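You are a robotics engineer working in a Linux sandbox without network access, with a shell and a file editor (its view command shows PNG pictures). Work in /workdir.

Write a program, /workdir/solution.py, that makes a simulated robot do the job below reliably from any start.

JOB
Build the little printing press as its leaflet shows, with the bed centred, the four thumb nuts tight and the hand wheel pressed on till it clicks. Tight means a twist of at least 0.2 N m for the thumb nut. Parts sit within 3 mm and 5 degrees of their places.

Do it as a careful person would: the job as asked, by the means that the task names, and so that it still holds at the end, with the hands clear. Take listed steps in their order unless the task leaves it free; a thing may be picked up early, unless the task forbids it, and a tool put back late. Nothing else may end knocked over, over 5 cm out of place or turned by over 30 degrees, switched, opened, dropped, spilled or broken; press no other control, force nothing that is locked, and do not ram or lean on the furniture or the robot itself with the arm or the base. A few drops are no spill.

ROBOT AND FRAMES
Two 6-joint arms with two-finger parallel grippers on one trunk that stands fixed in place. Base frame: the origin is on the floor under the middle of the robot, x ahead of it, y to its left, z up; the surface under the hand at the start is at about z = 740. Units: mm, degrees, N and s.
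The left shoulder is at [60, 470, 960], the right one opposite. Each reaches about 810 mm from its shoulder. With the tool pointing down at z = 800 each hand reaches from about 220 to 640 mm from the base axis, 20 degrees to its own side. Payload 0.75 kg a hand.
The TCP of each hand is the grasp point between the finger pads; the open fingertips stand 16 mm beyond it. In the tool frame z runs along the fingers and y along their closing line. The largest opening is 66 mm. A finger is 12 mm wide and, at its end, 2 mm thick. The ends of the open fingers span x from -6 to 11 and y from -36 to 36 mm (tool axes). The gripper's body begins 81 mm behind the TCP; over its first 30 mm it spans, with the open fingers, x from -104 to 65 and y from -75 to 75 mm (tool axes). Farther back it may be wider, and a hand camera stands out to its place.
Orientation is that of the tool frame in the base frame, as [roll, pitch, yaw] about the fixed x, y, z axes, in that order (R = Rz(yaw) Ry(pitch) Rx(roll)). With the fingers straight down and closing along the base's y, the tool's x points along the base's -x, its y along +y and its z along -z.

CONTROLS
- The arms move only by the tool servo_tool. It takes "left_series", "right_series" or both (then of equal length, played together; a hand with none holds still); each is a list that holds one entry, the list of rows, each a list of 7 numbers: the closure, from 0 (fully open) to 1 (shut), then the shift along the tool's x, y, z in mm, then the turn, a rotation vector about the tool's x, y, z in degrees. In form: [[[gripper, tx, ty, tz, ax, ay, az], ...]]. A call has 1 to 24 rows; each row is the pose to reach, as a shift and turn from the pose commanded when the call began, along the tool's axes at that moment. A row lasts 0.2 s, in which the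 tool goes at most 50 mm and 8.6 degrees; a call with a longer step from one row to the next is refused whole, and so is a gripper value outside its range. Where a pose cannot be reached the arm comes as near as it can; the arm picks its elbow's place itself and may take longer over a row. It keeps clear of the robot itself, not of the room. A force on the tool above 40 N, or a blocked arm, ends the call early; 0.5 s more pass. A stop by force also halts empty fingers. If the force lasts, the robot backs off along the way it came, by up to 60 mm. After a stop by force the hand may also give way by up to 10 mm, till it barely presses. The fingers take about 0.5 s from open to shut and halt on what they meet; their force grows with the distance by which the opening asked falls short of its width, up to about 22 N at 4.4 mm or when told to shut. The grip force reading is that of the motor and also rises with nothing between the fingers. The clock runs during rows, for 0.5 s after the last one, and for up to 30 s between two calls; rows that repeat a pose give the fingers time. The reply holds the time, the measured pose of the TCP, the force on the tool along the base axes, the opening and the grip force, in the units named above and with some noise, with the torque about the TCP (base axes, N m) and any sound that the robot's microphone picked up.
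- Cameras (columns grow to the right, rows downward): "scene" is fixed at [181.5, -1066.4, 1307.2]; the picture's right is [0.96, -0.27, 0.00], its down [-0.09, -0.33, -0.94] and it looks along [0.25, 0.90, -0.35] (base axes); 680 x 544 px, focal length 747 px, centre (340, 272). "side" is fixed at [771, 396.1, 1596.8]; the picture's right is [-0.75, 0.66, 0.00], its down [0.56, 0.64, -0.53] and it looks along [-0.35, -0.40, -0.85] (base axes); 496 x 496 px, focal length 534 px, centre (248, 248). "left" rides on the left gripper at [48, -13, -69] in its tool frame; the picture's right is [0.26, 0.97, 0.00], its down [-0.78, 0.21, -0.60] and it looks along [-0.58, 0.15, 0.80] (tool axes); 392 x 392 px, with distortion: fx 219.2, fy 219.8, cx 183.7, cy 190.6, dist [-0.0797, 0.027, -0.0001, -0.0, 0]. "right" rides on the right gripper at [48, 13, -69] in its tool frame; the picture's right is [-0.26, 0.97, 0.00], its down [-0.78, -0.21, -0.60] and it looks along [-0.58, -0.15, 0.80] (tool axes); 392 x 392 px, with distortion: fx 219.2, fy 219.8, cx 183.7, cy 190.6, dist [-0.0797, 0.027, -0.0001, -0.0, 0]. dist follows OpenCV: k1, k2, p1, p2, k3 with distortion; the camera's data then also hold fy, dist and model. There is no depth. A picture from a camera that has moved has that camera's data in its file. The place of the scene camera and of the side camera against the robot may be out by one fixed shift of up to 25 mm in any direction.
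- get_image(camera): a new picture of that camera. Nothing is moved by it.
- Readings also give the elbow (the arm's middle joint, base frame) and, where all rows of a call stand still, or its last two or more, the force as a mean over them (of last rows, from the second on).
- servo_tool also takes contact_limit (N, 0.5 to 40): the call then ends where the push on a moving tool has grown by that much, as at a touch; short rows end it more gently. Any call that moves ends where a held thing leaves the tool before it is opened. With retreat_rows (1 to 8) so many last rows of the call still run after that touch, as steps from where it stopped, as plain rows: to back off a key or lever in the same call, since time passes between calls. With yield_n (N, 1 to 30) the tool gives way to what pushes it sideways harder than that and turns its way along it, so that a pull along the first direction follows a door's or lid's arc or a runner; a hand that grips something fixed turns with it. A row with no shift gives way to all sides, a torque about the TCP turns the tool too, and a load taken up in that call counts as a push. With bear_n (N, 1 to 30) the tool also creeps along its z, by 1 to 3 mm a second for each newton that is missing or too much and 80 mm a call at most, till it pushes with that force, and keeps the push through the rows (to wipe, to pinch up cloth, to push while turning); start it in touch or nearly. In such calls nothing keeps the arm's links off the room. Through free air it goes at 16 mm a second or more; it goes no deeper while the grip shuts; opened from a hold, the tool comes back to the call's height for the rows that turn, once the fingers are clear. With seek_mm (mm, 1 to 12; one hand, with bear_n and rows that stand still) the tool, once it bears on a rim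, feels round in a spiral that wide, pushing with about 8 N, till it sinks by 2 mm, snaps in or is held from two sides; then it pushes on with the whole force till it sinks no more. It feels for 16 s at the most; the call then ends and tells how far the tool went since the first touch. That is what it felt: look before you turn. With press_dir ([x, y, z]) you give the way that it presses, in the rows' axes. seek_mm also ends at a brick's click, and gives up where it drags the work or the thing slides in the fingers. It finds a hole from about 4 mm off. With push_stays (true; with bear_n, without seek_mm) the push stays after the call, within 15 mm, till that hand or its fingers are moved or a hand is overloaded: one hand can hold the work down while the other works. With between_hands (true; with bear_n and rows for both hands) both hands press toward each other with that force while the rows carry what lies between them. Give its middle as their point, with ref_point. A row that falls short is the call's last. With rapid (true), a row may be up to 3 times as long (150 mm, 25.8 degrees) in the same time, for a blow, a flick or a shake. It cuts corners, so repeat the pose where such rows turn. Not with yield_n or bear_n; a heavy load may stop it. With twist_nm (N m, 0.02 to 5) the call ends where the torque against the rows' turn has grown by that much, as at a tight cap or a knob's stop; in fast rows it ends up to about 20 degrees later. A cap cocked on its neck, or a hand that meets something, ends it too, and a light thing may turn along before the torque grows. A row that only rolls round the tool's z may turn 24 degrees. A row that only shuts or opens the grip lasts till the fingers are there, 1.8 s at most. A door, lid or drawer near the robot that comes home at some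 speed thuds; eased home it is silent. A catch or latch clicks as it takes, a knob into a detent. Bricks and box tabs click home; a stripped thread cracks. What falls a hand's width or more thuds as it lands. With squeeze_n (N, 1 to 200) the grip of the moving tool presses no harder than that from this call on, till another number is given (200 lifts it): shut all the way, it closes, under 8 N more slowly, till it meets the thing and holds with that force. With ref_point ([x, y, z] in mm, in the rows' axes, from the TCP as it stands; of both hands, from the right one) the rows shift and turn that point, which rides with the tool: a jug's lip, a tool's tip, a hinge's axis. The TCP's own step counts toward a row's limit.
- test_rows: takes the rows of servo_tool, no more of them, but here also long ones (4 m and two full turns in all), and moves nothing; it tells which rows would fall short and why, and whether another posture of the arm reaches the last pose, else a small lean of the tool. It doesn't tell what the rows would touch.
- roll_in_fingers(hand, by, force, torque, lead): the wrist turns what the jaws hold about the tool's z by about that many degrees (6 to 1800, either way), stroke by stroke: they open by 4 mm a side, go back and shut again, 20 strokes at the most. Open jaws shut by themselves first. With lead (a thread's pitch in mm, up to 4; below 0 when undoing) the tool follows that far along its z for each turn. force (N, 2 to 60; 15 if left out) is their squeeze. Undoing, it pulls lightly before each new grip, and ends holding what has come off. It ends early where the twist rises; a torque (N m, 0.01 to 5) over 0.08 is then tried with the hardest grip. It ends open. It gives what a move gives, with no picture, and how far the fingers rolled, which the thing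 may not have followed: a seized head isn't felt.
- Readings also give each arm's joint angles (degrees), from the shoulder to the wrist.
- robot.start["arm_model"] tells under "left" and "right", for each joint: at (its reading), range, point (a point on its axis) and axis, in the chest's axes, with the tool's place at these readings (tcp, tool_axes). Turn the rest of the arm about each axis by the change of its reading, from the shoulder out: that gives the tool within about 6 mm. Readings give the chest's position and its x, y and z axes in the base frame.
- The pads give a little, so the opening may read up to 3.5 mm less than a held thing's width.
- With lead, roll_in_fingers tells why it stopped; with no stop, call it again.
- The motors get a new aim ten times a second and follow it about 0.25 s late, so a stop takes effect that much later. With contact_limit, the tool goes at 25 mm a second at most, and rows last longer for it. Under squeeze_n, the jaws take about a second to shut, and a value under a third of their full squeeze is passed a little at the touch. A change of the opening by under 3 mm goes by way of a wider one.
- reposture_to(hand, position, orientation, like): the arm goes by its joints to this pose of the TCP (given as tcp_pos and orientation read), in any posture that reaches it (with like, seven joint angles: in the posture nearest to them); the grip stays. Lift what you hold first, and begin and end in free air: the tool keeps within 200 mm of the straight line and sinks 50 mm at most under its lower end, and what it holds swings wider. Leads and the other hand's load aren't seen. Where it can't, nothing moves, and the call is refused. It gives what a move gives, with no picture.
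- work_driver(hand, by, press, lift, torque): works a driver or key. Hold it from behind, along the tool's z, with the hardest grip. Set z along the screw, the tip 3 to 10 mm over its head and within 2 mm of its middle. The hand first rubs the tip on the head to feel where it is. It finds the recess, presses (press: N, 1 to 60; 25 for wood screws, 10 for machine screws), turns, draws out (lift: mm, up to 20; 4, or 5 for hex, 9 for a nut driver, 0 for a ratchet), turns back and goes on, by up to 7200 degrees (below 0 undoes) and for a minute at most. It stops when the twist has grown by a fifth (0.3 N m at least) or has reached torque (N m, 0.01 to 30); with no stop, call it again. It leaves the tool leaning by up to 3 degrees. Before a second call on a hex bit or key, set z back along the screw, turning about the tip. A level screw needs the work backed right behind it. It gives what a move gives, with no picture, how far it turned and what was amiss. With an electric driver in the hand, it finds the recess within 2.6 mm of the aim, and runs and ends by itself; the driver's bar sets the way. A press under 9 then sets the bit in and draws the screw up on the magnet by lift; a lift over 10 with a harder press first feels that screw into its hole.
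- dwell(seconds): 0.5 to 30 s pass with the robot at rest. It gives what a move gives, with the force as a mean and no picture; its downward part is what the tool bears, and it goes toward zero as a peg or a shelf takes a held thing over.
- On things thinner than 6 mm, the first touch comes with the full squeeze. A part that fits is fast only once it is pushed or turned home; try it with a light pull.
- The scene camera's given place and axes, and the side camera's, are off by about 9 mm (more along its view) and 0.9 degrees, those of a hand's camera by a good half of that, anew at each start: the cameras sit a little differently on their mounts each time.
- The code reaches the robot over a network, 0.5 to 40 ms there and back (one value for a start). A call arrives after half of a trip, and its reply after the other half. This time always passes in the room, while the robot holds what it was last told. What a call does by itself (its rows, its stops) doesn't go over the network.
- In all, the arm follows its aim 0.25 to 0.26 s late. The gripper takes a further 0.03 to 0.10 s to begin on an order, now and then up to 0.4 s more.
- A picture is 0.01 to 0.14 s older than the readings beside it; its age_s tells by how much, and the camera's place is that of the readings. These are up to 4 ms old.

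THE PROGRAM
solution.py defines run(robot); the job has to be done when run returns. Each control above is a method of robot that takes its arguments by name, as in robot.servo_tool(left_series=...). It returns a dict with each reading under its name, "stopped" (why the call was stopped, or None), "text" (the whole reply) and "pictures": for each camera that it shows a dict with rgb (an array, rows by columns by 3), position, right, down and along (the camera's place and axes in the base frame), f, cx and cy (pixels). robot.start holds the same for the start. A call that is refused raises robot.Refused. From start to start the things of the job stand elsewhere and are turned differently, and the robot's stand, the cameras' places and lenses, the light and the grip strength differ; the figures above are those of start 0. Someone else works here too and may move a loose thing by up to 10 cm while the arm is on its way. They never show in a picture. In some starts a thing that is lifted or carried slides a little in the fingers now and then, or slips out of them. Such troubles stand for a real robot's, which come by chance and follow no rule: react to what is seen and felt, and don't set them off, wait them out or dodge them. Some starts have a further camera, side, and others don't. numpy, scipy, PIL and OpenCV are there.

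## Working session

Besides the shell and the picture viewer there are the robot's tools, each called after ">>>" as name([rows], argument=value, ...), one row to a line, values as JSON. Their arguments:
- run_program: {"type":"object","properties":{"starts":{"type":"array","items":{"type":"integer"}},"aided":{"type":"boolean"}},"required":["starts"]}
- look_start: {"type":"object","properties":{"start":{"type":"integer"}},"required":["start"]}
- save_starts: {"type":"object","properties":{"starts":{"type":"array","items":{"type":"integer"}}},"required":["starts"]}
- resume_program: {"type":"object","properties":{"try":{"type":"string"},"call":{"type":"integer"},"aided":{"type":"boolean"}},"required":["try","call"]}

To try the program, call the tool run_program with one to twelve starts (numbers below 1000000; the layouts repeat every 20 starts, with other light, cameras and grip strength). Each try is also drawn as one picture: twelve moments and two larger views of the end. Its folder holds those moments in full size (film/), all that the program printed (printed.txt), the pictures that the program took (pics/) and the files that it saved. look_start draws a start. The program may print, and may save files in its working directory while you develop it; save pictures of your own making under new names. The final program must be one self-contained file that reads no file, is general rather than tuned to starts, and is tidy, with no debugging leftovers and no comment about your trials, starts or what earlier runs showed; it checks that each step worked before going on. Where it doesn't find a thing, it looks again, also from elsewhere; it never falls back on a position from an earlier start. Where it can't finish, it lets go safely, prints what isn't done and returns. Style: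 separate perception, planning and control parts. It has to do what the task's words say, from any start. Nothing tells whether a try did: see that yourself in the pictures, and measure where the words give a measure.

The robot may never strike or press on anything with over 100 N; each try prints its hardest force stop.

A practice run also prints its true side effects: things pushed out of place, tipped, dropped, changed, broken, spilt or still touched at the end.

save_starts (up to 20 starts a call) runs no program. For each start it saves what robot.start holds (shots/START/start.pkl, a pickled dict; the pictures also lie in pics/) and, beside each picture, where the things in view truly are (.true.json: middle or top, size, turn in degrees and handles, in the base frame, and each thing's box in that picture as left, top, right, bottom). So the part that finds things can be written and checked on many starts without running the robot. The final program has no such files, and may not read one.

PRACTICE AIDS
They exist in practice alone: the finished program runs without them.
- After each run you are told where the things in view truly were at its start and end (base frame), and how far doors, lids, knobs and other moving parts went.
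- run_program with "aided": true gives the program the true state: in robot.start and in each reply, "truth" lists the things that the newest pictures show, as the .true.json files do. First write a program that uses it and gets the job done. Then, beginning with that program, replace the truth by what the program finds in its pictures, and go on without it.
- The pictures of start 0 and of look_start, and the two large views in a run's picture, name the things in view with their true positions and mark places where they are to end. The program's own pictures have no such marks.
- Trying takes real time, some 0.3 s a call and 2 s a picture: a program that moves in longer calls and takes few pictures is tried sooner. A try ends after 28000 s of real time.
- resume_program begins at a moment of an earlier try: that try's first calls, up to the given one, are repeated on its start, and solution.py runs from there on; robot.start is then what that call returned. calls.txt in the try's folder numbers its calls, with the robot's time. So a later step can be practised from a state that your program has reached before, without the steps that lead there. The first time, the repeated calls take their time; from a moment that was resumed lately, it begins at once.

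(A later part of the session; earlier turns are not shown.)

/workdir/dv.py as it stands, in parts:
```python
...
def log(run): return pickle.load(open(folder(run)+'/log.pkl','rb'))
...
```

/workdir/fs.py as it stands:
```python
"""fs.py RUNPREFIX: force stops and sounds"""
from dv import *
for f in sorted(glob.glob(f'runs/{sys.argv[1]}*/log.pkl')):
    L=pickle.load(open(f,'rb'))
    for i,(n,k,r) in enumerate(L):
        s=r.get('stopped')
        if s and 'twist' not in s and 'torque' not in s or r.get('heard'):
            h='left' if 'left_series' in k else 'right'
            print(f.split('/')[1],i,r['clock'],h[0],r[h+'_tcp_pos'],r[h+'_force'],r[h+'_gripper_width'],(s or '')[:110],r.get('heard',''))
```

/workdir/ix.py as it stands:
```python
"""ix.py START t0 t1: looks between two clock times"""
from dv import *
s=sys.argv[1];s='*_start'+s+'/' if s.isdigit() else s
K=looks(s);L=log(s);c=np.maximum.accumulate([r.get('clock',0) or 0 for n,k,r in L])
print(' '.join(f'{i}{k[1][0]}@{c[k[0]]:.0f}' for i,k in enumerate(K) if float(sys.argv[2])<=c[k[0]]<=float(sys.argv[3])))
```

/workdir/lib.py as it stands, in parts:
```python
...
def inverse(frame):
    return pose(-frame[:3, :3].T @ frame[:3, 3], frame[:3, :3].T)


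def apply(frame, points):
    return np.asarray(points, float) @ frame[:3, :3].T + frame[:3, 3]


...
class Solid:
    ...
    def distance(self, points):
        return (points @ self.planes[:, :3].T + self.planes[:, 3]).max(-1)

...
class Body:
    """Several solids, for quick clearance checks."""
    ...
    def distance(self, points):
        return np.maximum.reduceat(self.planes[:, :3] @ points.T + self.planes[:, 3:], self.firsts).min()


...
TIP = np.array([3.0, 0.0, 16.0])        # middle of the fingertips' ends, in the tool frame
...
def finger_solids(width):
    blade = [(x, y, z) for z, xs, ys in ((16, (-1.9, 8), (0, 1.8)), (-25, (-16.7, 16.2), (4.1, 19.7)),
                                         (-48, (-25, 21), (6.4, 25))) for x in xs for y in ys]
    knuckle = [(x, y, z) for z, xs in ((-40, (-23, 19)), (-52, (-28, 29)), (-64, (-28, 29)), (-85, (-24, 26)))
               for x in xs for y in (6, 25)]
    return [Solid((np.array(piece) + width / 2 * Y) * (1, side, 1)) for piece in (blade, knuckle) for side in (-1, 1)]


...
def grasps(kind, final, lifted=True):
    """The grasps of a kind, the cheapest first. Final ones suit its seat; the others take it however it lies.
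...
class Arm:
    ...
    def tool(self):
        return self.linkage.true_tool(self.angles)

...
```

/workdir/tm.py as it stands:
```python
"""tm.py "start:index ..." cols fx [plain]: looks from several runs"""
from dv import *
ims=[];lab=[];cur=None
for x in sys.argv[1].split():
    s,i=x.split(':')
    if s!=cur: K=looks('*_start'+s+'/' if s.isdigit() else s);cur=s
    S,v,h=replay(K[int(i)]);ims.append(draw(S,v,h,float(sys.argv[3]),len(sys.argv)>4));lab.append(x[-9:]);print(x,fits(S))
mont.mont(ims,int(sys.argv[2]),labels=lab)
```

```bash
cd /workdir && python fs.py 030 2>&1 | cut -c1-250 | head -60; for d in runs/030_start*; do echo "== $d"; grep -E "gauge|slid |peck wheel" $d/notes.txt | cut -c1-160; done
```

```text
030_start138 439 574.7 l [387.4, 314.4, 806.8] [1.3, -1.1, 1.0] 0.0 stopped in row 1 (left hand): the held thing left the tool; the commanded pose is now the measured one 
030_start138 510 661.0 l [384.5, 82.1, 896.7] [-10.3, 11.9, -0.8] 65.3  thud
030_start138 526 677.5 l [531.6, 175.8, 792.3] [8.8, -6.7, 0.0] 0.0 stopped in row 1 (left hand): the held thing left the tool; the commanded pose is now the measured one 
030_start138 540 692.4 l [485.1, 136.4, 877.0] [-13.2, 13.0, -0.2] 0.0 stopped in row 8 (left hand): the held thing left the tool; the commanded pose is now the measured one 
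030_start138 560 741.8 l [365.8, 219.4, 758.7] [-2.7, 1.5, 0.2] 26.2 stopped in row 3 (left hand): the force on the tool changed by as much as was asked; the commanded pose now li 
030_start138 739 983.9 r [308.5, -90.0, 838.2] [2.3, -1.3, -1.3] 53.5  snap
030_start139 144 192.8 l [388.8, 162.2, 905.3] [-8.6, 7.8, -0.9] 66.0  thud
030_start139 404 527.5 r [330.1, -157.6, 919.3] [-6.7, -7.2, 0.1] 65.7  thud
030_start139 442 591.5 r [334.7, -209.3, 786.6] [2.4, 2.0, -0.4] 19.3 stopped in row 3 (right hand): the force on the tool changed by as much as was asked; the commanded pose now l 
030_start139 519 680.4 l [539.9, 206.0, 895.6] [20.9, -10.6, -0.7] 65.7  thud
030_start139 689 904.4 l [384.5, 229.9, 871.8] [-6.2, 6.1, 0.4] 65.6  thud
030_start139 872 1141.3 r [302.9, -99.0, 836.3] [-2.7, -7.9, -3.6] 53.5  snap
030_start140 78 103.2 l [327.7, 412.8, 759.4] [-2.3, -0.1, 5.2] 25.3 stopped in row 3 (left hand): the force on the tool changed by as much as was asked; the commanded pose now li 
030_start140 674 935.5 r [307.3, -94.0, 835.7] [0.3, -3.0, -3.3] 53.3  snap
030_start140 694 962.2 l [265.1, 21.9, 848.5] [0.3, 0.4, 3.3] 61.5 stopped in row 4 (left hand): the held thing left the tool; the commanded pose is now the measured one 
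030_start141 88 129.3 l [319.5, 565.8, 862.2] [1.3, 1.1, 4.6] 66.2  thud
030_start141 102 159.5 l [251.6, 536.6, 875.5] [3.2, 2.3, -8.6] 66.2 stopped in row 15 (left hand): the force on the tool passed its limit at 40 N (the readings are from after the 
030_start141 120 193.8 r [346.8, -278.3, 759.5] [-4.8, -3.0, 1.6] 25.3 stopped in row 3 (right hand): the force on the tool changed by as much as was asked; the commanded pose now l 
030_start141 331 467.8 r [401.2, -88.5, 923.6] [-13.0, -15.7, -2.6] 66.3  thud
030_start141 347 488.0 r [427.3, -96.3, 817.0] [-4.5, -5.3, 0.4] 0.1 stopped in row 1 (right hand): the held thing left the tool; the commanded pose is now the measured one 
030_start141 489 638.5 r [419.2, -94.2, 930.3] [17.4, 18.6, 1.7] 65.9  thud
030_start141 641 850.5 l [504.5, 321.4, 800.6] [-6.2, 2.6, -0.4] 0.2 stopped in row 1 (left hand): the held thing left the tool; the commanded pose is now the measured one 
030_start141 827 1082.8 r [357.0, -113.0, 899.8] [10.7, 13.7, -1.7] 65.9  thud
030_start141 854 1118.6 r [301.1, -93.6, 840.2] [1.3, -8.3, -10.0] 53.8  snap
030_start142 55 72.2 r [359.3, 54.9, 802.0] [0.3, -0.4, -0.1] 0.2 stopped in row 1 (right hand): the held thing left the tool; the commanded pose is now the measured one 
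030_start142 346 490.4 l [444.9, 124.7, 886.7] [-11.1, 11.2, -1.3] 66.2  thud
030_start142 671 920.3 l [280.9, 233.8, 798.7] [2.1, -0.5, 1.5] 0.0 stopped in row 1 (left hand): the held thing left the tool; the commanded pose is now the measured one 
030_start142 803 1112.3 r [312.9, -88.5, 837.1] [0.7, -3.2, -1.6] 53.4  snap
030_start143 257 346.3 r [409.9, -120.9, 928.4] [6.4, 4.5, 3.1] 0.1 stopped in row 9 (right hand): the held thing left the tool; the commanded pose is now the measured one 
030_start143 609 825.2 r [318.8, -86.5, 835.4] [0.9, -4.1, -2.0] 54.1  snap
030_start144 39 54.8 l [275.7, 236.0, 787.8] [-2.4, 1.8, -1.4] 19.8 stopped in row 3 (left hand): the force on the tool changed by as much as was asked; the commanded pose now li 
030_start144 368 444.0 r [352.1, -128.1, 825.1] [-2.0, -1.2, -1.3] 0.2 stopped in row 1 (right hand): the held thing left the tool; the commanded pose is now the measured one 
030_start144 382 471.4 r [343.2, -148.5, 791.9] [1.1, 0.8, -0.8] 0.1 stopped in row 4 (right hand): the held thing left the tool; the commanded pose is now the measured one 
030_start144 611 785.3 r [347.7, -85.6, 909.2] [-9.1, -10.5, -1.9] 66.1  thud
030_start144 783 1019.4 r [301.3, -87.6, 836.7] [-4.6, -8.6, -1.6] 53.1  snap
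030_start145 152 210.2 r [390.6, -17.6, 894.5] [9.5, 19.0, -2.6] 66.1  thud
030_start146 618 830.7 r [322.2, -126.1, 912.2] [9.0, 10.7, -2.1] 66.2  thud
030_start146 653 875.4 r [321.3, -117.6, 845.7] [-2.0, -5.0, -8.6] 54.9  snap
030_start147 34 45.5 r [355.9, -15.9, 816.5] [0.5, 1.7, 0.5] 0.1 stopped in row 1 (right hand): the held thing left the tool; the commanded pose is now the measured one 
030_start147 50 65.8 r [261.0, -231.4, 786.2] [-1.2, -1.8, -0.6] 19.5 stopped in row 4 (right hand): the force on the tool changed by as much as was asked; the commanded pose now l 
030_start147 68 87.8 l [258.0, 263.4, 768.0] [-0.7, -0.1, 2.3] 19.3 stopped in row 3 (left hand): the force on the tool changed by as much as was asked; the commanded pose now li 
030_start147 131 168.7 r [508.7, -63.9, 815.7] [-3.2, -1.9, 0.4] 0.0 stopped in row 9 (right hand): the held thing left the tool; the commanded pose is now the measured one 
030_start147 503 669.8 r [427.8, -12.6, 889.0] [11.6, 16.0, -3.4] 65.7  thud
030_start147 700 934.3 r [407.3, -140.4, 884.8] [11.7, 11.0, -2.0] 66.3  thud
030_start147 725 963.9 r [303.7, -96.4, 831.9] [0.8, -0.8, -4.0] 54.6  snap
030_start148 361 463.2 l [336.5, 169.9, 759.5] [0.4, -0.9, 0.8] 25.3 stopped in row 3 (left hand): the force on the tool changed by as much as was asked; the commanded pose now li 
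030_start148 651 863.2 r [314.9, -84.3, 833.1] [-1.4, -5.4, -0.6] 53.7  snap
030_start149 475 617.3 l [357.9, 145.4, 898.2] [-9.0, 10.0, -1.4] 65.8  thud
030_start149 677 884.2 r [301.9, -106.7, 841.4] [0.8, -2.9, -10.8] 54.4  snap
== runs/030_start138
gauge [ 0.6  4.9 -0.6  0.1 -0.2 -0.3] [90.9 51.5 90.3] 0.0689387715965311 470.2
slid [ 1.   0.6  0.1 -0.6  0.4 -0.9]
gauge [ 0.5  0.2 -0.6  0.2 -0.1 -0.3] [90.8 51.3 90.3] 0.06617516621610521 488.0
peck wheel [-1.4  0.5] [-1.1  1.3 17.9 -0.4  0.2  0.5]
peck wheel [-1.4  0.5] [-0.8  0.7 17.6 -0.   0.3  0.3]
peck wheel [-0.1  0.5] [-0.1  0.1 17.1 -0.   0.3  0.1]
gauge [ 0.6  0.3 -0.7  0.1  0.1 -0. ] [91.7 42.9 75.6] 0.06368741174530772 997.2
== runs/030_start139
gauge [-1.   4.  -0.3  0.3 -0.2 -0.1] [96.1 56.8 92.6] 0.06932011634558692 725.2
slid [ 0.9 -1.  -0.2 -0.   0.3 -0.5]
gauge [ 0.9 -0.7 -0.5  0.2 -0.3 -0.5] [97.4 54.2 93.1] 0.06883720509402014 745.2
peck wheel [-1.4  0.5] [-2.   0.5 16.9 -0.1 -0.2  0.3]
peck wheel [-1.4  0.5] [-0.9  0.  17.8 -0.1  0.4 -0. ]
gauge [ 1.  -0.3 -0.6  0.1  0.  -0.2] [92.  48.4 73.9] 0.06373137415434516 1152.3
== runs/030_start140
peck wheel [-1.4  0.5] [-1.4  0.2 17.   0.2  0.2  0. ]
peck wheel [-1.4  0.5] [-1.9  1.1 17.6  0.1 -0.1  0.2]
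peck wheel [-0.1  0.5] [ 0.5  0.6 17.4 -0.1  0.4  0.3]
gauge [ 0.6 -7.8 -0.5 -0.2 -0.   0.9] [90.7 51.  79.6] 0.06593277226374056 947.0
slid [-0.9  1.5 -0.2 -0.1 -1.2 -0.1]
gauge [-0.6  2.3 -0.3 -0.1 -0.2 -0.4] [90.7 49.7 74.2] 0.06482144266339881 965.6
== runs/030_start141
gauge [ 0.4 -5.8 -0.3  0.1 -0.2  0.9] [90.9 52.6 95.8] 0.06998147277050214 750.9
slid [ 0.7 -0.4 -0.1  0.4 -1.1  0.1]
gauge [ 0.2 -0.2 -0.2  0.2 -0.2 -0.7] [91.2 54.3 95.8] 0.06623339701333081 770.2
peck wheel [-1.4  0.5] [-1.1  0.6 18.1  0.2 -0.1  0.4]
gauge [ 0.1 -0.3 -0.3  0.2 -0.1 -0.7] [91.8 44.9 79.6] 0.06546499655129853 1131.5
== runs/030_start142
peck wheel [-1.4  0.5] [-2.   0.7 18.3 -0.1  0.1  0.4]
gauge [-0.  -3.8 -0.3  0.1 -0.2  0.5] [91.7 55.5 74.4] 0.0702827620715396 1124.2
slid [ 0.7 -1.8 -0.   0.6 -0.5  0.2]
gauge [ 0.2 -0.8 -0.4  0.  -0.1 -0.7] [89.7 56.3 78.7] 0.06803814646208997 1142.1
== runs/030_start143
peck wheel [-1.4  0.5] [-0.9  0.8 16.6 -0.   0.3  0.4]
gauge [-0.3 -6.7 -0.6 -0.   0.5  0.6] [93.6 53.9 75.7] 0.07176459254536578 836.4
slid [ 0.3  0.3 -0.5  0.3 -0.9 -0. ]
gauge [ 0.2  0.8 -0.5  0.1  0.6  0.2] [90.1 53.1 74.9] 0.0706837107504838 855.4
== runs/030_start144
gauge [ 0.6 -3.7 -0.5  0.2  0.1  0.4] [90.2 45.5 93.8] 0.06460460926911121 648.6
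slid [ 0.3  0.2 -0.3  0.3 -0.6  0.2]
gauge [-0.2  0.4 -0.6  0.3  0.1  0.7] [91.3 44.2 94.3] 0.06262950298718728 667.9
peck wheel [-1.4  0.5] [-1.1  0.6 18.3 -0.2 -0.   0.5]
gauge [-0.2  0.3 -0.5  0.3  0.2  0.9] [90.3 37.5 76.6] 0.06535703518037668 1030.4
== runs/030_start145
== runs/030_start146
peck wheel [-1.4  0.5] [-1.4  1.2 16.9  0.3  0.2  0.3]
gauge [ 1.5 -6.9 -0.6  0.3 -0.1  0.3] [90.  44.5 77.1] 0.06204926490495453 888.0
slid [ 0.2  1.   0.3  0.7 -0.9 -0. ]
gauge [-0.6  2.1 -0.3  0.1  0.2  0.3] [92.5 44.7 80.6] 0.06198908863448403 907.0
== runs/030_start147
gauge [-0.6 -3.  -0.3  0.  -0.7  0.4] [97.2 35.4 88.3] 0.07054820119846857 627.6
slid [ 0.7 -1.6 -0.1  0.2 -0.6 -0.4]
gauge [ 0.4 -1.3 -0.3 -0.  -0.6 -0.4] [90.8 36.1 96.3] 0.06739089124977507 645.4
peck wheel [-1.4  0.5] [-0.8  1.  17.6 -0.1  0.4  0.4]
gauge [ 0.3 -0.9 -0.2 -0.1 -0.3 -0. ] [90.7 27.7 77. ] 0.06439147429629781 975.1
== runs/030_start148
peck wheel [-1.4  0.5] [-1.1  1.2 17.6 -0.4  0.4  0.4]
gauge [ 1.  -7.6 -0.6  0.2  0.1  0.2] [92.9 35.4 73.1] 0.06190352085086309 875.7
slid [-0.6  1.2 -0.5  0.2 -0.7 -0.2]
gauge [-0.7  1.7 -0.6  0.1  0.1  0.3] [92.3 42.6 80.8] 0.061779575501576575 896.3
== runs/030_start149
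peck wheel [-1.4  0.5] [-1.   0.8 17.9  0.5  0.2  0.4]
gauge [-0.9 -5.  -0.5 -0.1  0.2  0.2] [93.9 30.9 76.1] 0.0673428510362673 896.4
slid [ 0.8 -2.7 -0.   0.1 -0.5 -0.2]
gauge [ 0.2 -2.  -0.2 -0.1  0.2 -0.6] [95.8 32.8 75.1] 0.06735534937156097 915.6
```

```bash
cd /workdir && timeout 200 python tm.py "145:64 145:65 145:66 145:67" 2 2 2>&1 | cut -c1-200
```

```text
145:64 base:0.98/0.85 nut:1.00/0.81 rest*:0.89/0.70 nut:0.99/0.84 nut:1.00/0.87 spacer:0.89/0.44 rest:0.97/0.72
145:65 base:1.00/0.86 nut:0.95/0.86 spacer:0.96/0.50 saddle*:1.00/0.63 rest:0.98/0.71
145:66 spacer:0.97/0.41 rest:0.96/0.72
145:67 base:0.97/0.85 rest*:0.75/0.59 nut:1.00/0.86 nut:0.89/0.88 spacer:0.89/0.44 saddle*:1.00/0.59 silver:0.91/0.41 rest:0.96/0.67
```

```bash
cd /workdir && sed -n 1,40p runs/030_start141/notes.txt | cut -c1-220; cat dv.py | head -60
```

```text
== survey call 28 clock 38.4 real 57
pick left spacer [406.6 124.6 763.1] tilt 0 20 19.8 49.4
pick right saddle [365.3 -69.6 751.9] tilt 0 20 19.1 70.4
pick left saddle [351.7  57.6 751.7] tilt 0 20 19.0 92.5
pick right nut [553.3 -68.9 747.3] tilt 20 26 25.3 180.4
stud 7.5
stud 7.7
drag None [456.5  35.7 739.9] -98.29273031485248 [462.8  36.  740. ] -94.84154146413977 [440.1  99.  800.1] [429.8 -22.2 802.9] [7.5, 7.8]
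drag None [357.3  17.8 740. ] -104.05246243924194 [367.2  17.9 740. ] -99.6015730232726 [349.8  83.  800.4] [329.4 -37.9 803.7] [7.8, 7.4]
drag None [312.  10. 740.] -108.0 [326.   11.4 740. ] -100.39291043838269 [309.6  77.  800.6] [287.3 -44.2 803.9] [7.9, 7.6]
== base call 146 clock 242.5 real 277
pick left saddle [248.5 551.  755. ] tilt 37 24 23.4 253.5
pick left saddle [336.2 293.6 780.1] tilt 42 20 18.8 277.4
pick left saddle [350.4 324.3 752.1] tilt 0 20 19.3 298.4
peck saddle [0. 0.] [ -0.5  -0.4 109.4  -0.3  -0.1   0. ]
   slide 105.5 None [  1.3   2.  107.9   0.6  -0.4   0.2] [0.5, -2.5, 4.7]
   slide 103.4 2.4 [  2.    2.4 107.5   0.6  -0.6  -0.2] [0.3, 0.5, 8.6]
peck saddle [0. 0.] [ -0.7  -0.7 108.7   0.    0.4  -0.4]
   slide 105.5 None [  1.2   0.5 107.    0.2  -0.2  -0.1] [0.8, -1.7, 6.3]
   slide 102.5 1.5 [  1.5   1.1 106.8   0.3  -0.4  -0.1] [3.5, -6.6, 14.0]
peck saddle [1.3 0. ] [  2.5  -0.3 109.4   0.4  -0.4  -0.1]
   slide 105.5 None [  1.3  -1.  106.7  -0.    0.   -0.3] [-9.9, 11.8, 1.4]
   slide 102.2 1.2 [  1.7  -0.2 106.9   0.3  -0.2  -0.3] [2.4, -4.6, 14.2]
peck saddle [0.4 1.2] [  0.2   1.1 110.8   0.4  -0.4   0. ]
   slide 105.5 None [ -0.3   1.5 107.    0.3   0.   -0.2] [-10.1, 13.2, 2.2]
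   slide 102.5 1.5 [  0.7   2.7 106.8   0.4  -0.3   0. ] [2.5, -3.2, 14.5]
peck saddle [-1.1  0.8] [ -0.9   0.3 110.1   0.2   0.1  -0.3]
   slide 105.5 None [ -0.7  -0.1 104.3  -0.3   0.2  -0.1] [-0.8, 0.3, 4.9]
   slide 99.8 -1.0 [ -0.4  -0.1 100.2  -0.4   0.2  -0.1] [-0.2, -1.0, 5.1]
   slide 85.5 -0.7 [-0.2  0.2 91.1 -0.3  0.   0.1] [-1.2, -1.1, 16.6]
   slide 86.6 -0.7 [-0.3  0.3 90.9  0.1  0.1 -0. ] [1.0, -2.2, 14.0]
   slide 86.4 -0.7 [-0.5 -0.2 86.7 -0.1  0.2  0.1] [0.6, 1.1, 5.9]
   slide 66.7 -0.4 [-0.5 -0.1 66.7  0.1  0.2  0.1] [0.3, -1.3, 4.7]
   slide 46.7 -0.4 [-0.6 -0.1 45.8 -0.3  0.1  0.1] [1.2, -1.2, 3.9]
   slide 25.8 -1.0 [-0.8 -0.7 25.8 -0.3  0.5  0. ] [-0.2, 1.1, 3.8]
   slide 5.8 -1.0 [-0.8 -0.9  6.8 -0.  -0.2 -0. ] [1.2, -2.7, 3.6]
   slide 2.8 -0.0 [-1.5 -0.6  3.1 -0.1 -0.1  0.1] [-7.7, 8.9, 2.6]
seated saddle [-0.5 -0.5 -0.   0.  -0.5  0. ] [97.5 52.8 75.9] 351.4
== 0 saddle call 242 clock 351.4 real 404
pick right saddle [ 259.6 -246.   752.2] tilt 0 20 19.3 362.6
import sys,pickle,json,glob,time
import numpy as np
exec(open('/workdir/lib.py').read()+open('/workdir/src/y_rec.py').read().split('_observe =')[0],globals())
import mont
np.set_printoptions(suppress=True,linewidth=220,precision=1)
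KIND={'press base':'base','black saddle block':'saddle','white spacer block':'spacer','red clamp block':'clamp','bed rest':'rest','press bed':'bed','thumb nut':'nut','black roller':'black roller','silver roller':'silver roller'}
def truths(T):
    out=[]
    for t in T:
        k=KIND.get(t['name'])
        if not k: continue
        c=np.array(t['centre'],float);yaw=t['yaw']+(90 if k=='rest' else 0)
        if k=='base': c[2]-=61
        elif abs(c[2]-740-STANDING[k])<1.1: c[2]=740+STANDING[k]
        if k=='silver roller': c+=rot(Z*yaw)@[0,-20.5,0]
        out.append((k,pose(c,rot(Z*yaw))))
    return out
def draw(S,view,hand,fx=2,plain=False):
    im=cv2.resize(np.ascontiguousarray(mont.up(view.rgb)[::-1,::-1]),None,fx=fx,fy=fx,interpolation=cv2.INTER_CUBIC)
    def dots(P,col):
        if not plain:
            for p in view.pixels(P): cv2.circle(im,tuple((((p+.5)*fx-.5)*8).astype(int)),7 if fx>1.4 else 4,col,-1,16,3)
    P=apply(inverse(S.mount(hand)),finger_outline(S.linkages[hand].width)[:,:3]);dots(P[view.shows(P)],(255,255,0))
    for t in S.things:
        seen=inverse(S.camera(hand))@S.frame(t);rows,_=S.visibility(view,t.shape,S.screens(hand,S.present(t)))(seen)
        dots(apply(seen,rows[:,:3]),(0,0,255) if t.lost else (0,255,0) if t.fit else (255,0,255))
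    return np.ascontiguousarray(im[::-1,::-1])
def compare(S,T,show=True):
    TT=truths(T);A=[];B=[];nm=[];Yw=[]
    for t in S.things:
        c=[M for k,M in TT if k==t.kind]
        if c:
            F=S.frame(t);M=min(c,key=lambda M:np.linalg.norm(M[:3,3]-F[:3,3]));A.append(F[:3,3]);B.append(M[:3,3]);nm.append(t.kind+'?'*int(t.lost));Yw.append(0 if t.kind=='nut' else wrapped(heading(F[:3,0])-heading(M[:3,0]),180))
    A,B=np.array(A),np.array(B);d=A-B;m=np.median(d,0)
    ok=np.linalg.norm(d-m,axis=1)<15;Rr=Rotation.align_vectors(A[ok]-A[ok].mean(0),B[ok]-B[ok].mean(0))[0];e=A-A[ok].mean(0)-Rr.apply(B-B[ok].mean(0));ya=Rr.as_rotvec(degrees=True)[2]
    miss=[k for k in COUNTS for i in range(COUNTS[k]-len(S.find(k)))]
    if show: print('shift',m.round(1),'rms %.1f'%np.sqrt(np.median((e**2).sum(1))),'bad',[(n,x.round(1).tolist(),round(float(y-ya),1)) for n,x,y in zip(nm,e,Yw) if np.linalg.norm(x)>2.5 or abs(y-ya)>2.5 or '?' in n],'missing',miss)
def folder(run): return sorted(glob.glob('/workdir/runs/'+run+('' if run.endswith('/') else '*')))[0]
def log(run): return pickle.load(open(folder(run)+'/log.pkl','rb'))
def state(run,n): return thaw(open(folder(run)+f'/state{n}.pkl','rb').read())
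TT={h:[] for h in HANDS}
def looks(run):
    K=[k for f in sorted(glob.glob(folder(run)+'/looks*.pkl')) for k in pickle.load(open(f,'rb'))]
    for h in HANDS: TT[h]=[]
    for n,h,p,data in K[:12]:
        S,d=_thaw(data)
        if hasattr(S,'table_tones'): break
        l=S.linkages[h];l.angles=l.solve(camera_pose(p)@inverse(S.mounts[h]),l.angles,true=False);v=View(p);v.classify(S.bare_table(v,h,0,S.present()),TT[h])
    return K
thaw0=thaw
def thaw(data,robot=None):
    x=thaw0(data,robot);S=x[0] if isinstance(x,tuple) else x.scene
    if not hasattr(S,'table_tones'): S.table_tones={h:list(TT[h]) for h in HANDS}
    return x
def replay(entry):
    n,h,p,data=entry;S,d=thaw(data);S.sought=S.sought or os.environ.get("SEEK");v=S.observe(h,p,d);return S,v,h
def fits(S): return ' '.join(f'{t.kind[:6]}{"" if t.holder is None else "*"}:{t.fit.support:.2f}/{t.fit.likeness:.2f}' if t.fit else t.kind[:6]+'?' for t in S.things if t.fit or t.lost)
```

View /workdir/v/a.png

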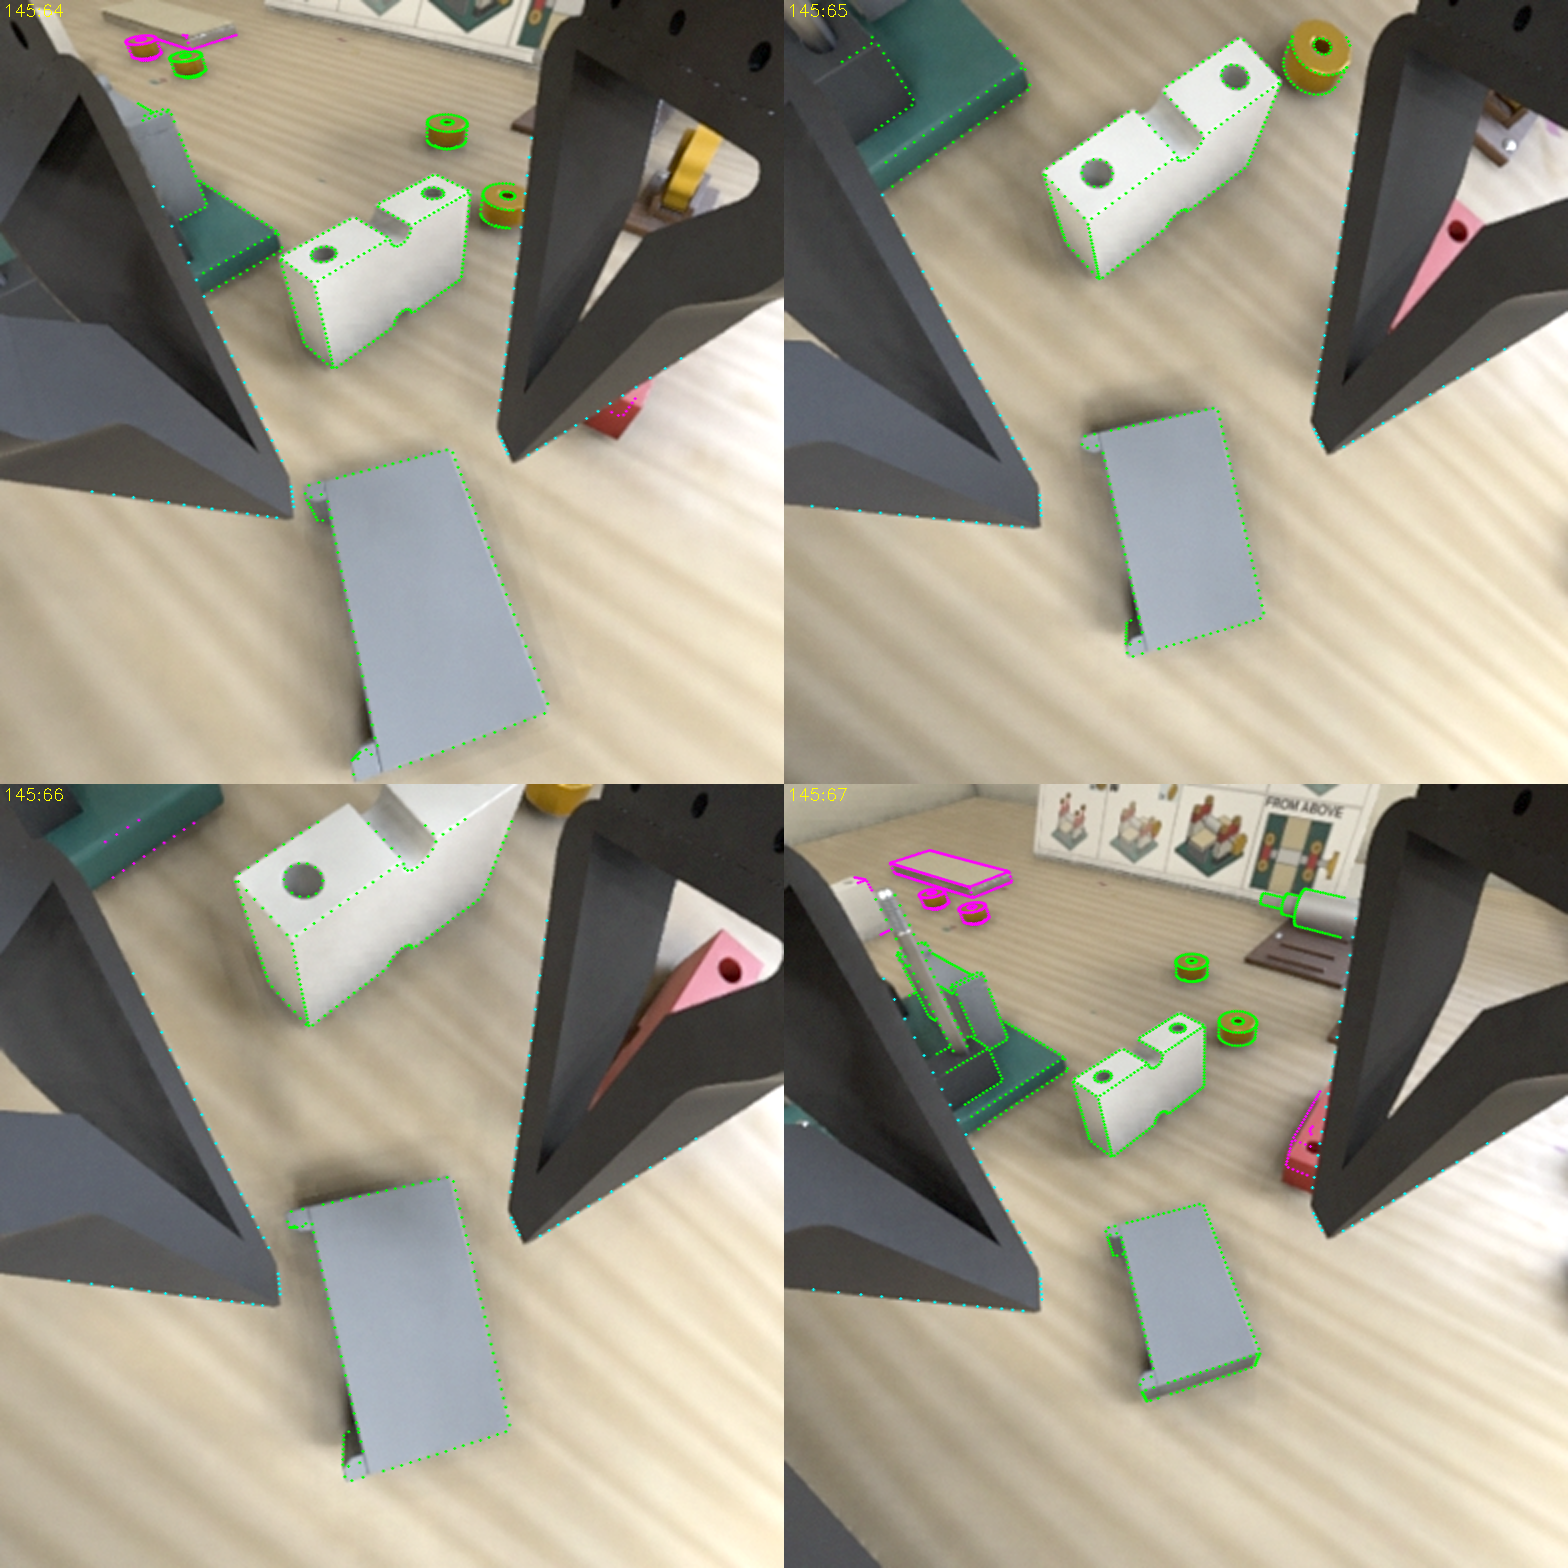

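```bash
cd /workdir && cat > z3.py <<'E'
from dv import *
lips=np.array([(x,s*y,z) for s in(-1,1) for x in np.linspace(-9.9,9.9,21) for y in (32,34,35.9) for z in (19,21,23)])
for g in grasps("rest",False):
    if g.room==3 or g.manner[2]!=90: continue
    P=apply(inverse(g.tool),lips)
    d=Body(finger_solids(g.width)).distance(P)
    w=next(w for w in np.arange(40,50,.25) if Body(finger_solids(w)).distance(P+(0,0,0)-np.sign(P[:,1].mean())*Y*(w-40)/2)>-1e-3 ) if d<0 else 40
    tip=apply(g.tool,TIP)
    print(round(np.degrees(np.arcsin(g.tool[1,2]))),g.manner[3],tip.round(),round(d,1),w)
E
python z3.py
```

```text
0 0 [-3.  0. -3.] 21.1 40
8 0 [-3.  0. -3.] 21.1 40
-10 -1 [-2.  0. -3.] 17.0 40
16 1 [-2.  0. -3.] 18.0 40
-20 -1 [-2.  0. -3.] 12.5 40
0 0 [ -3. -20.  -3.] 4.3 40
0 0 [-3. 20. -3.] 2.3 40
24 1 [-1.  0. -3.] 14.6 40
8 0 [ -3. -20.  -3.] 2.3 40
8 0 [-3. 20. -3.] 4.6 40
-10 -1 [ -2. -20.  -3.] 6.8 40
-10 -1 [-2. 20. -3.] -0.3 44.75
32 2 [-1.  0. -3.] 10.8 40
-32 -2 [-1.  0. -3.] 6.6 40
16 1 [ -2. -20.  -3.] 0.3 40
16 1 [-2. 20. -3.] 6.6 40
40 2 [-1.  0. -3.] 6.9 40
-20 -1 [ -2. -20.  -3.] 6.7 40
-20 -1 [-2. 20. -3.] -2.5 45.0
-42 -2 [-0.  0. -3.] 1.4 40
24 1 [ -1. -20.  -3.] -1.7 44.75
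24 1 [-1. 20. -3.] 7.2 40
48 3 [-0.  0. -3.] 2.7 40
32 2 [ -1. -20.  -3.] -2.5 45.0
32 2 [-1. 20. -3.] 7.1 40
-32 -2 [ -1. -20.  -3.] 6.4 40
-32 -2 [-1. 20. -3.] -3.2 45.25
56 3 [ 0.  0. -3.] -1.6 43.0
40 2 [ -1. -20.  -3.] -3.2 45.0
40 2 [-1. 20. -3.] 7.2 40
-42 -2 [ -0. -20.  -3.] 6.7 40
-42 -2 [-0. 20. -3.] -3.5 45.25
48 3 [ -0. -20.  -3.] -3.6 45.0
48 3 [-0. 20. -3.] 7.4 40
56 3 [  0. -20.  -3.] -3.6 45.25
56 3 [ 0. 20. -3.] 6.1 40
```

```bash
cd /workdir && python ix.py 141 120 175; python - <<'E'
from dv import *
L=log('030_start141')
for n,k,r in L:
    if 86<=n<=106 and r.get('left_tcp_pos') is not None: print(n,k if isinstance(k,str) else '',r['clock'],r['left_tcp_pos'],r['left_orientation'],r['left_force'],r['left_joint angles'],r['left_elbow'],(r.get('stopped') or '')[:300])
E
```

```text
32l@122 33l@130 34l@134 35l@137 36l@143 37l@150 38l@155 39l@165Traceback (most recent call last):
  File "<stdin>", line 4, in <module>
TypeError: '<=' not supported between instances of 'int' and 'str'
```

```bash
cd /workdir && python - <<'E'
from dv import *
L=log('030_start141')
for i,(n,k,r) in enumerate(L):
    if 86<=i<=108 and r.get('left_tcp_pos') is not None: print(i,n,r['clock'],r['left_tcp_pos'],r['left_orientation'],r['left_force'],r['left_joint angles'],r['left_elbow'],(r.get('stopped') or '')[:400])
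E
timeout 200 python tm.py "141:33 141:34 141:35 141:36 141:37 141:38 141:39 141:40" 4 1.2 2>&1 | cut -c1-200
```

```text
86 servo_tool 122.2 [331.9, 527.3, 854.5] [178.9, 1.2, -114.3] [1.2, 1.1, 5.3] [-10.7, 0.1, 0.0, 133.2, -2.2, 47.0, 56.4] [120.2, 479.4, 1261.0] 
88 servo_tool 129.3 [319.5, 565.8, 862.2] [179.7, -1.2, 136.6] [1.3, 1.1, 4.6] [-19.4, -1.1, 0.0, 132.8, -1.7, 48.7, -61.7] [110.7, 490.2, 1262.2] 
89 servo_tool 130.0 [320.4, 566.2, 854.2] [179.7, -1.2, 136.5] [1.9, 0.7, 5.5] [-19.4, 0.2, 0.0, 133.2, -1.8, 46.9, -61.7] [116.3, 492.4, 1260.2] 
91 servo_tool 133.5 [339.8, 455.7, 855.1] [179.4, -1.5, 112.2] [2.9, 0.0, 5.1] [4.1, 0.4, 0.0, 132.7, -2.2, 47.1, -62.2] [124.2, 466.6, 1259.4] 
93 servo_tool 137.2 [414.1, 395.8, 854.6] [178.7, -0.4, 164.0] [1.8, 0.5, 5.2] [12.6, 13.1, 0.0, 114.8, -1.6, 52.5, -2.5] [183.7, 445.0, 1239.1] 
95 servo_tool 143.0 [419.5, 376.1, 853.8] [178.9, 1.3, -141.8] [2.7, -0.3, 4.0] [15.5, 14.6, 0.0, 112.7, -2.1, 52.8, 55.0] [189.2, 433.9, 1235.1] 
97 servo_tool 148.8 [428.9, 414.0, 862.9] [179.6, -1.4, 109.3] [2.7, -1.1, 5.0] [9.4, 13.9, 0.0, 111.6, -1.8, 54.8, -60.3] [187.5, 450.6, 1239.5] 
98 servo_tool 149.5 [429.7, 414.3, 854.5] [179.6, -1.3, 109.3] [2.1, -1.3, 4.8] [9.3, 15.0, 0.0, 111.9, -1.8, 53.4, -60.4] [187.9, 446.9, 1231.9] 
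100 servo_tool 155.0 [233.2, 555.2, 855.3] [179.5, 0.0, -159.1] [1.2, 0.0, 5.8] [-25.6, -15.2, 0.0, 149.7, -0.7, 45.5, -4.3] [43.2, 458.3, 1268.5] 
102 servo_tool 159.5 [251.6, 536.6, 875.5] [178.9, 0.8, -106.1] [3.2, 2.3, -8.6] [-18.0, -16.5, 0.0, 145.7, -1.5, 51.4, 56.8] [31.7, 459.6, 1262.0] stopped in row 15 (left hand): the force on the tool passed its limit at 40 N (the readings are from after the stop); the commanded pose is now the measured one
103 servo_tool 164.8 [235.7, 579.3, 858.0] [179.1, -0.9, 145.2] [0.2, 1.1, 5.9] [-30.7, -13.3, 0.0, 147.2, -1.7, 45.7, -64.3] [52.5, 466.9, 1267.8] 
105 servo_tool 170.0 [234.0, 387.1, 982.2] [177.9, 11.3, 176.8] [2.5, -1.2, -6.9] [33.1, -37.2, 0.0, 138.2, -7.8, 70.4, 32.1] [-51.4, 540.6, 1237.3] 
106 servo_tool 175.4 [234.4, 386.9, 983.4] [178.0, 11.4, 176.8] [2.7, -0.4, -4.0] [33.2, -37.2, 0.0, 137.9, -7.8, 70.5, 32.2] [-51.4, 540.6, 1237.3] 
107 servo_tool 176.1 [234.4, 386.8, 983.6] [178.0, 11.4, 176.8] [2.7, -1.0, -4.0] [33.2, -37.2, 0.0, 137.9, -7.8, 70.5, 32.2] [-51.4, 540.6, 1237.3] 
141:33 saddle? nut:0.82/0.67 clamp:0.88/0.82 bed:0.93/0.51
141:34 nut:0.84/0.65 saddle? nut:0.82/0.81 clamp:0.99/0.83 rest:0.98/0.40 bed:0.93/0.54
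141:35 saddle? clamp:0.93/0.82 bed:0.90/0.58
141:36 saddle? clamp:1.00/0.71
141:37 base:0.85/0.62 nut:0.85/0.78 saddle? nut:0.99/0.85 clamp:1.00/0.81 rest:0.97/0.32 bed:0.95/0.58
141:38 saddle?
141:39 saddle:0.85/0.42 clamp:0.93/0.82
141:40 base:0.99/0.85 nut:0.90/0.81 nut:1.00/0.77 spacer:0.93/0.47 black :0.82/0.62 wheel:0.88/0.67 clamp:1.00/0.84
```

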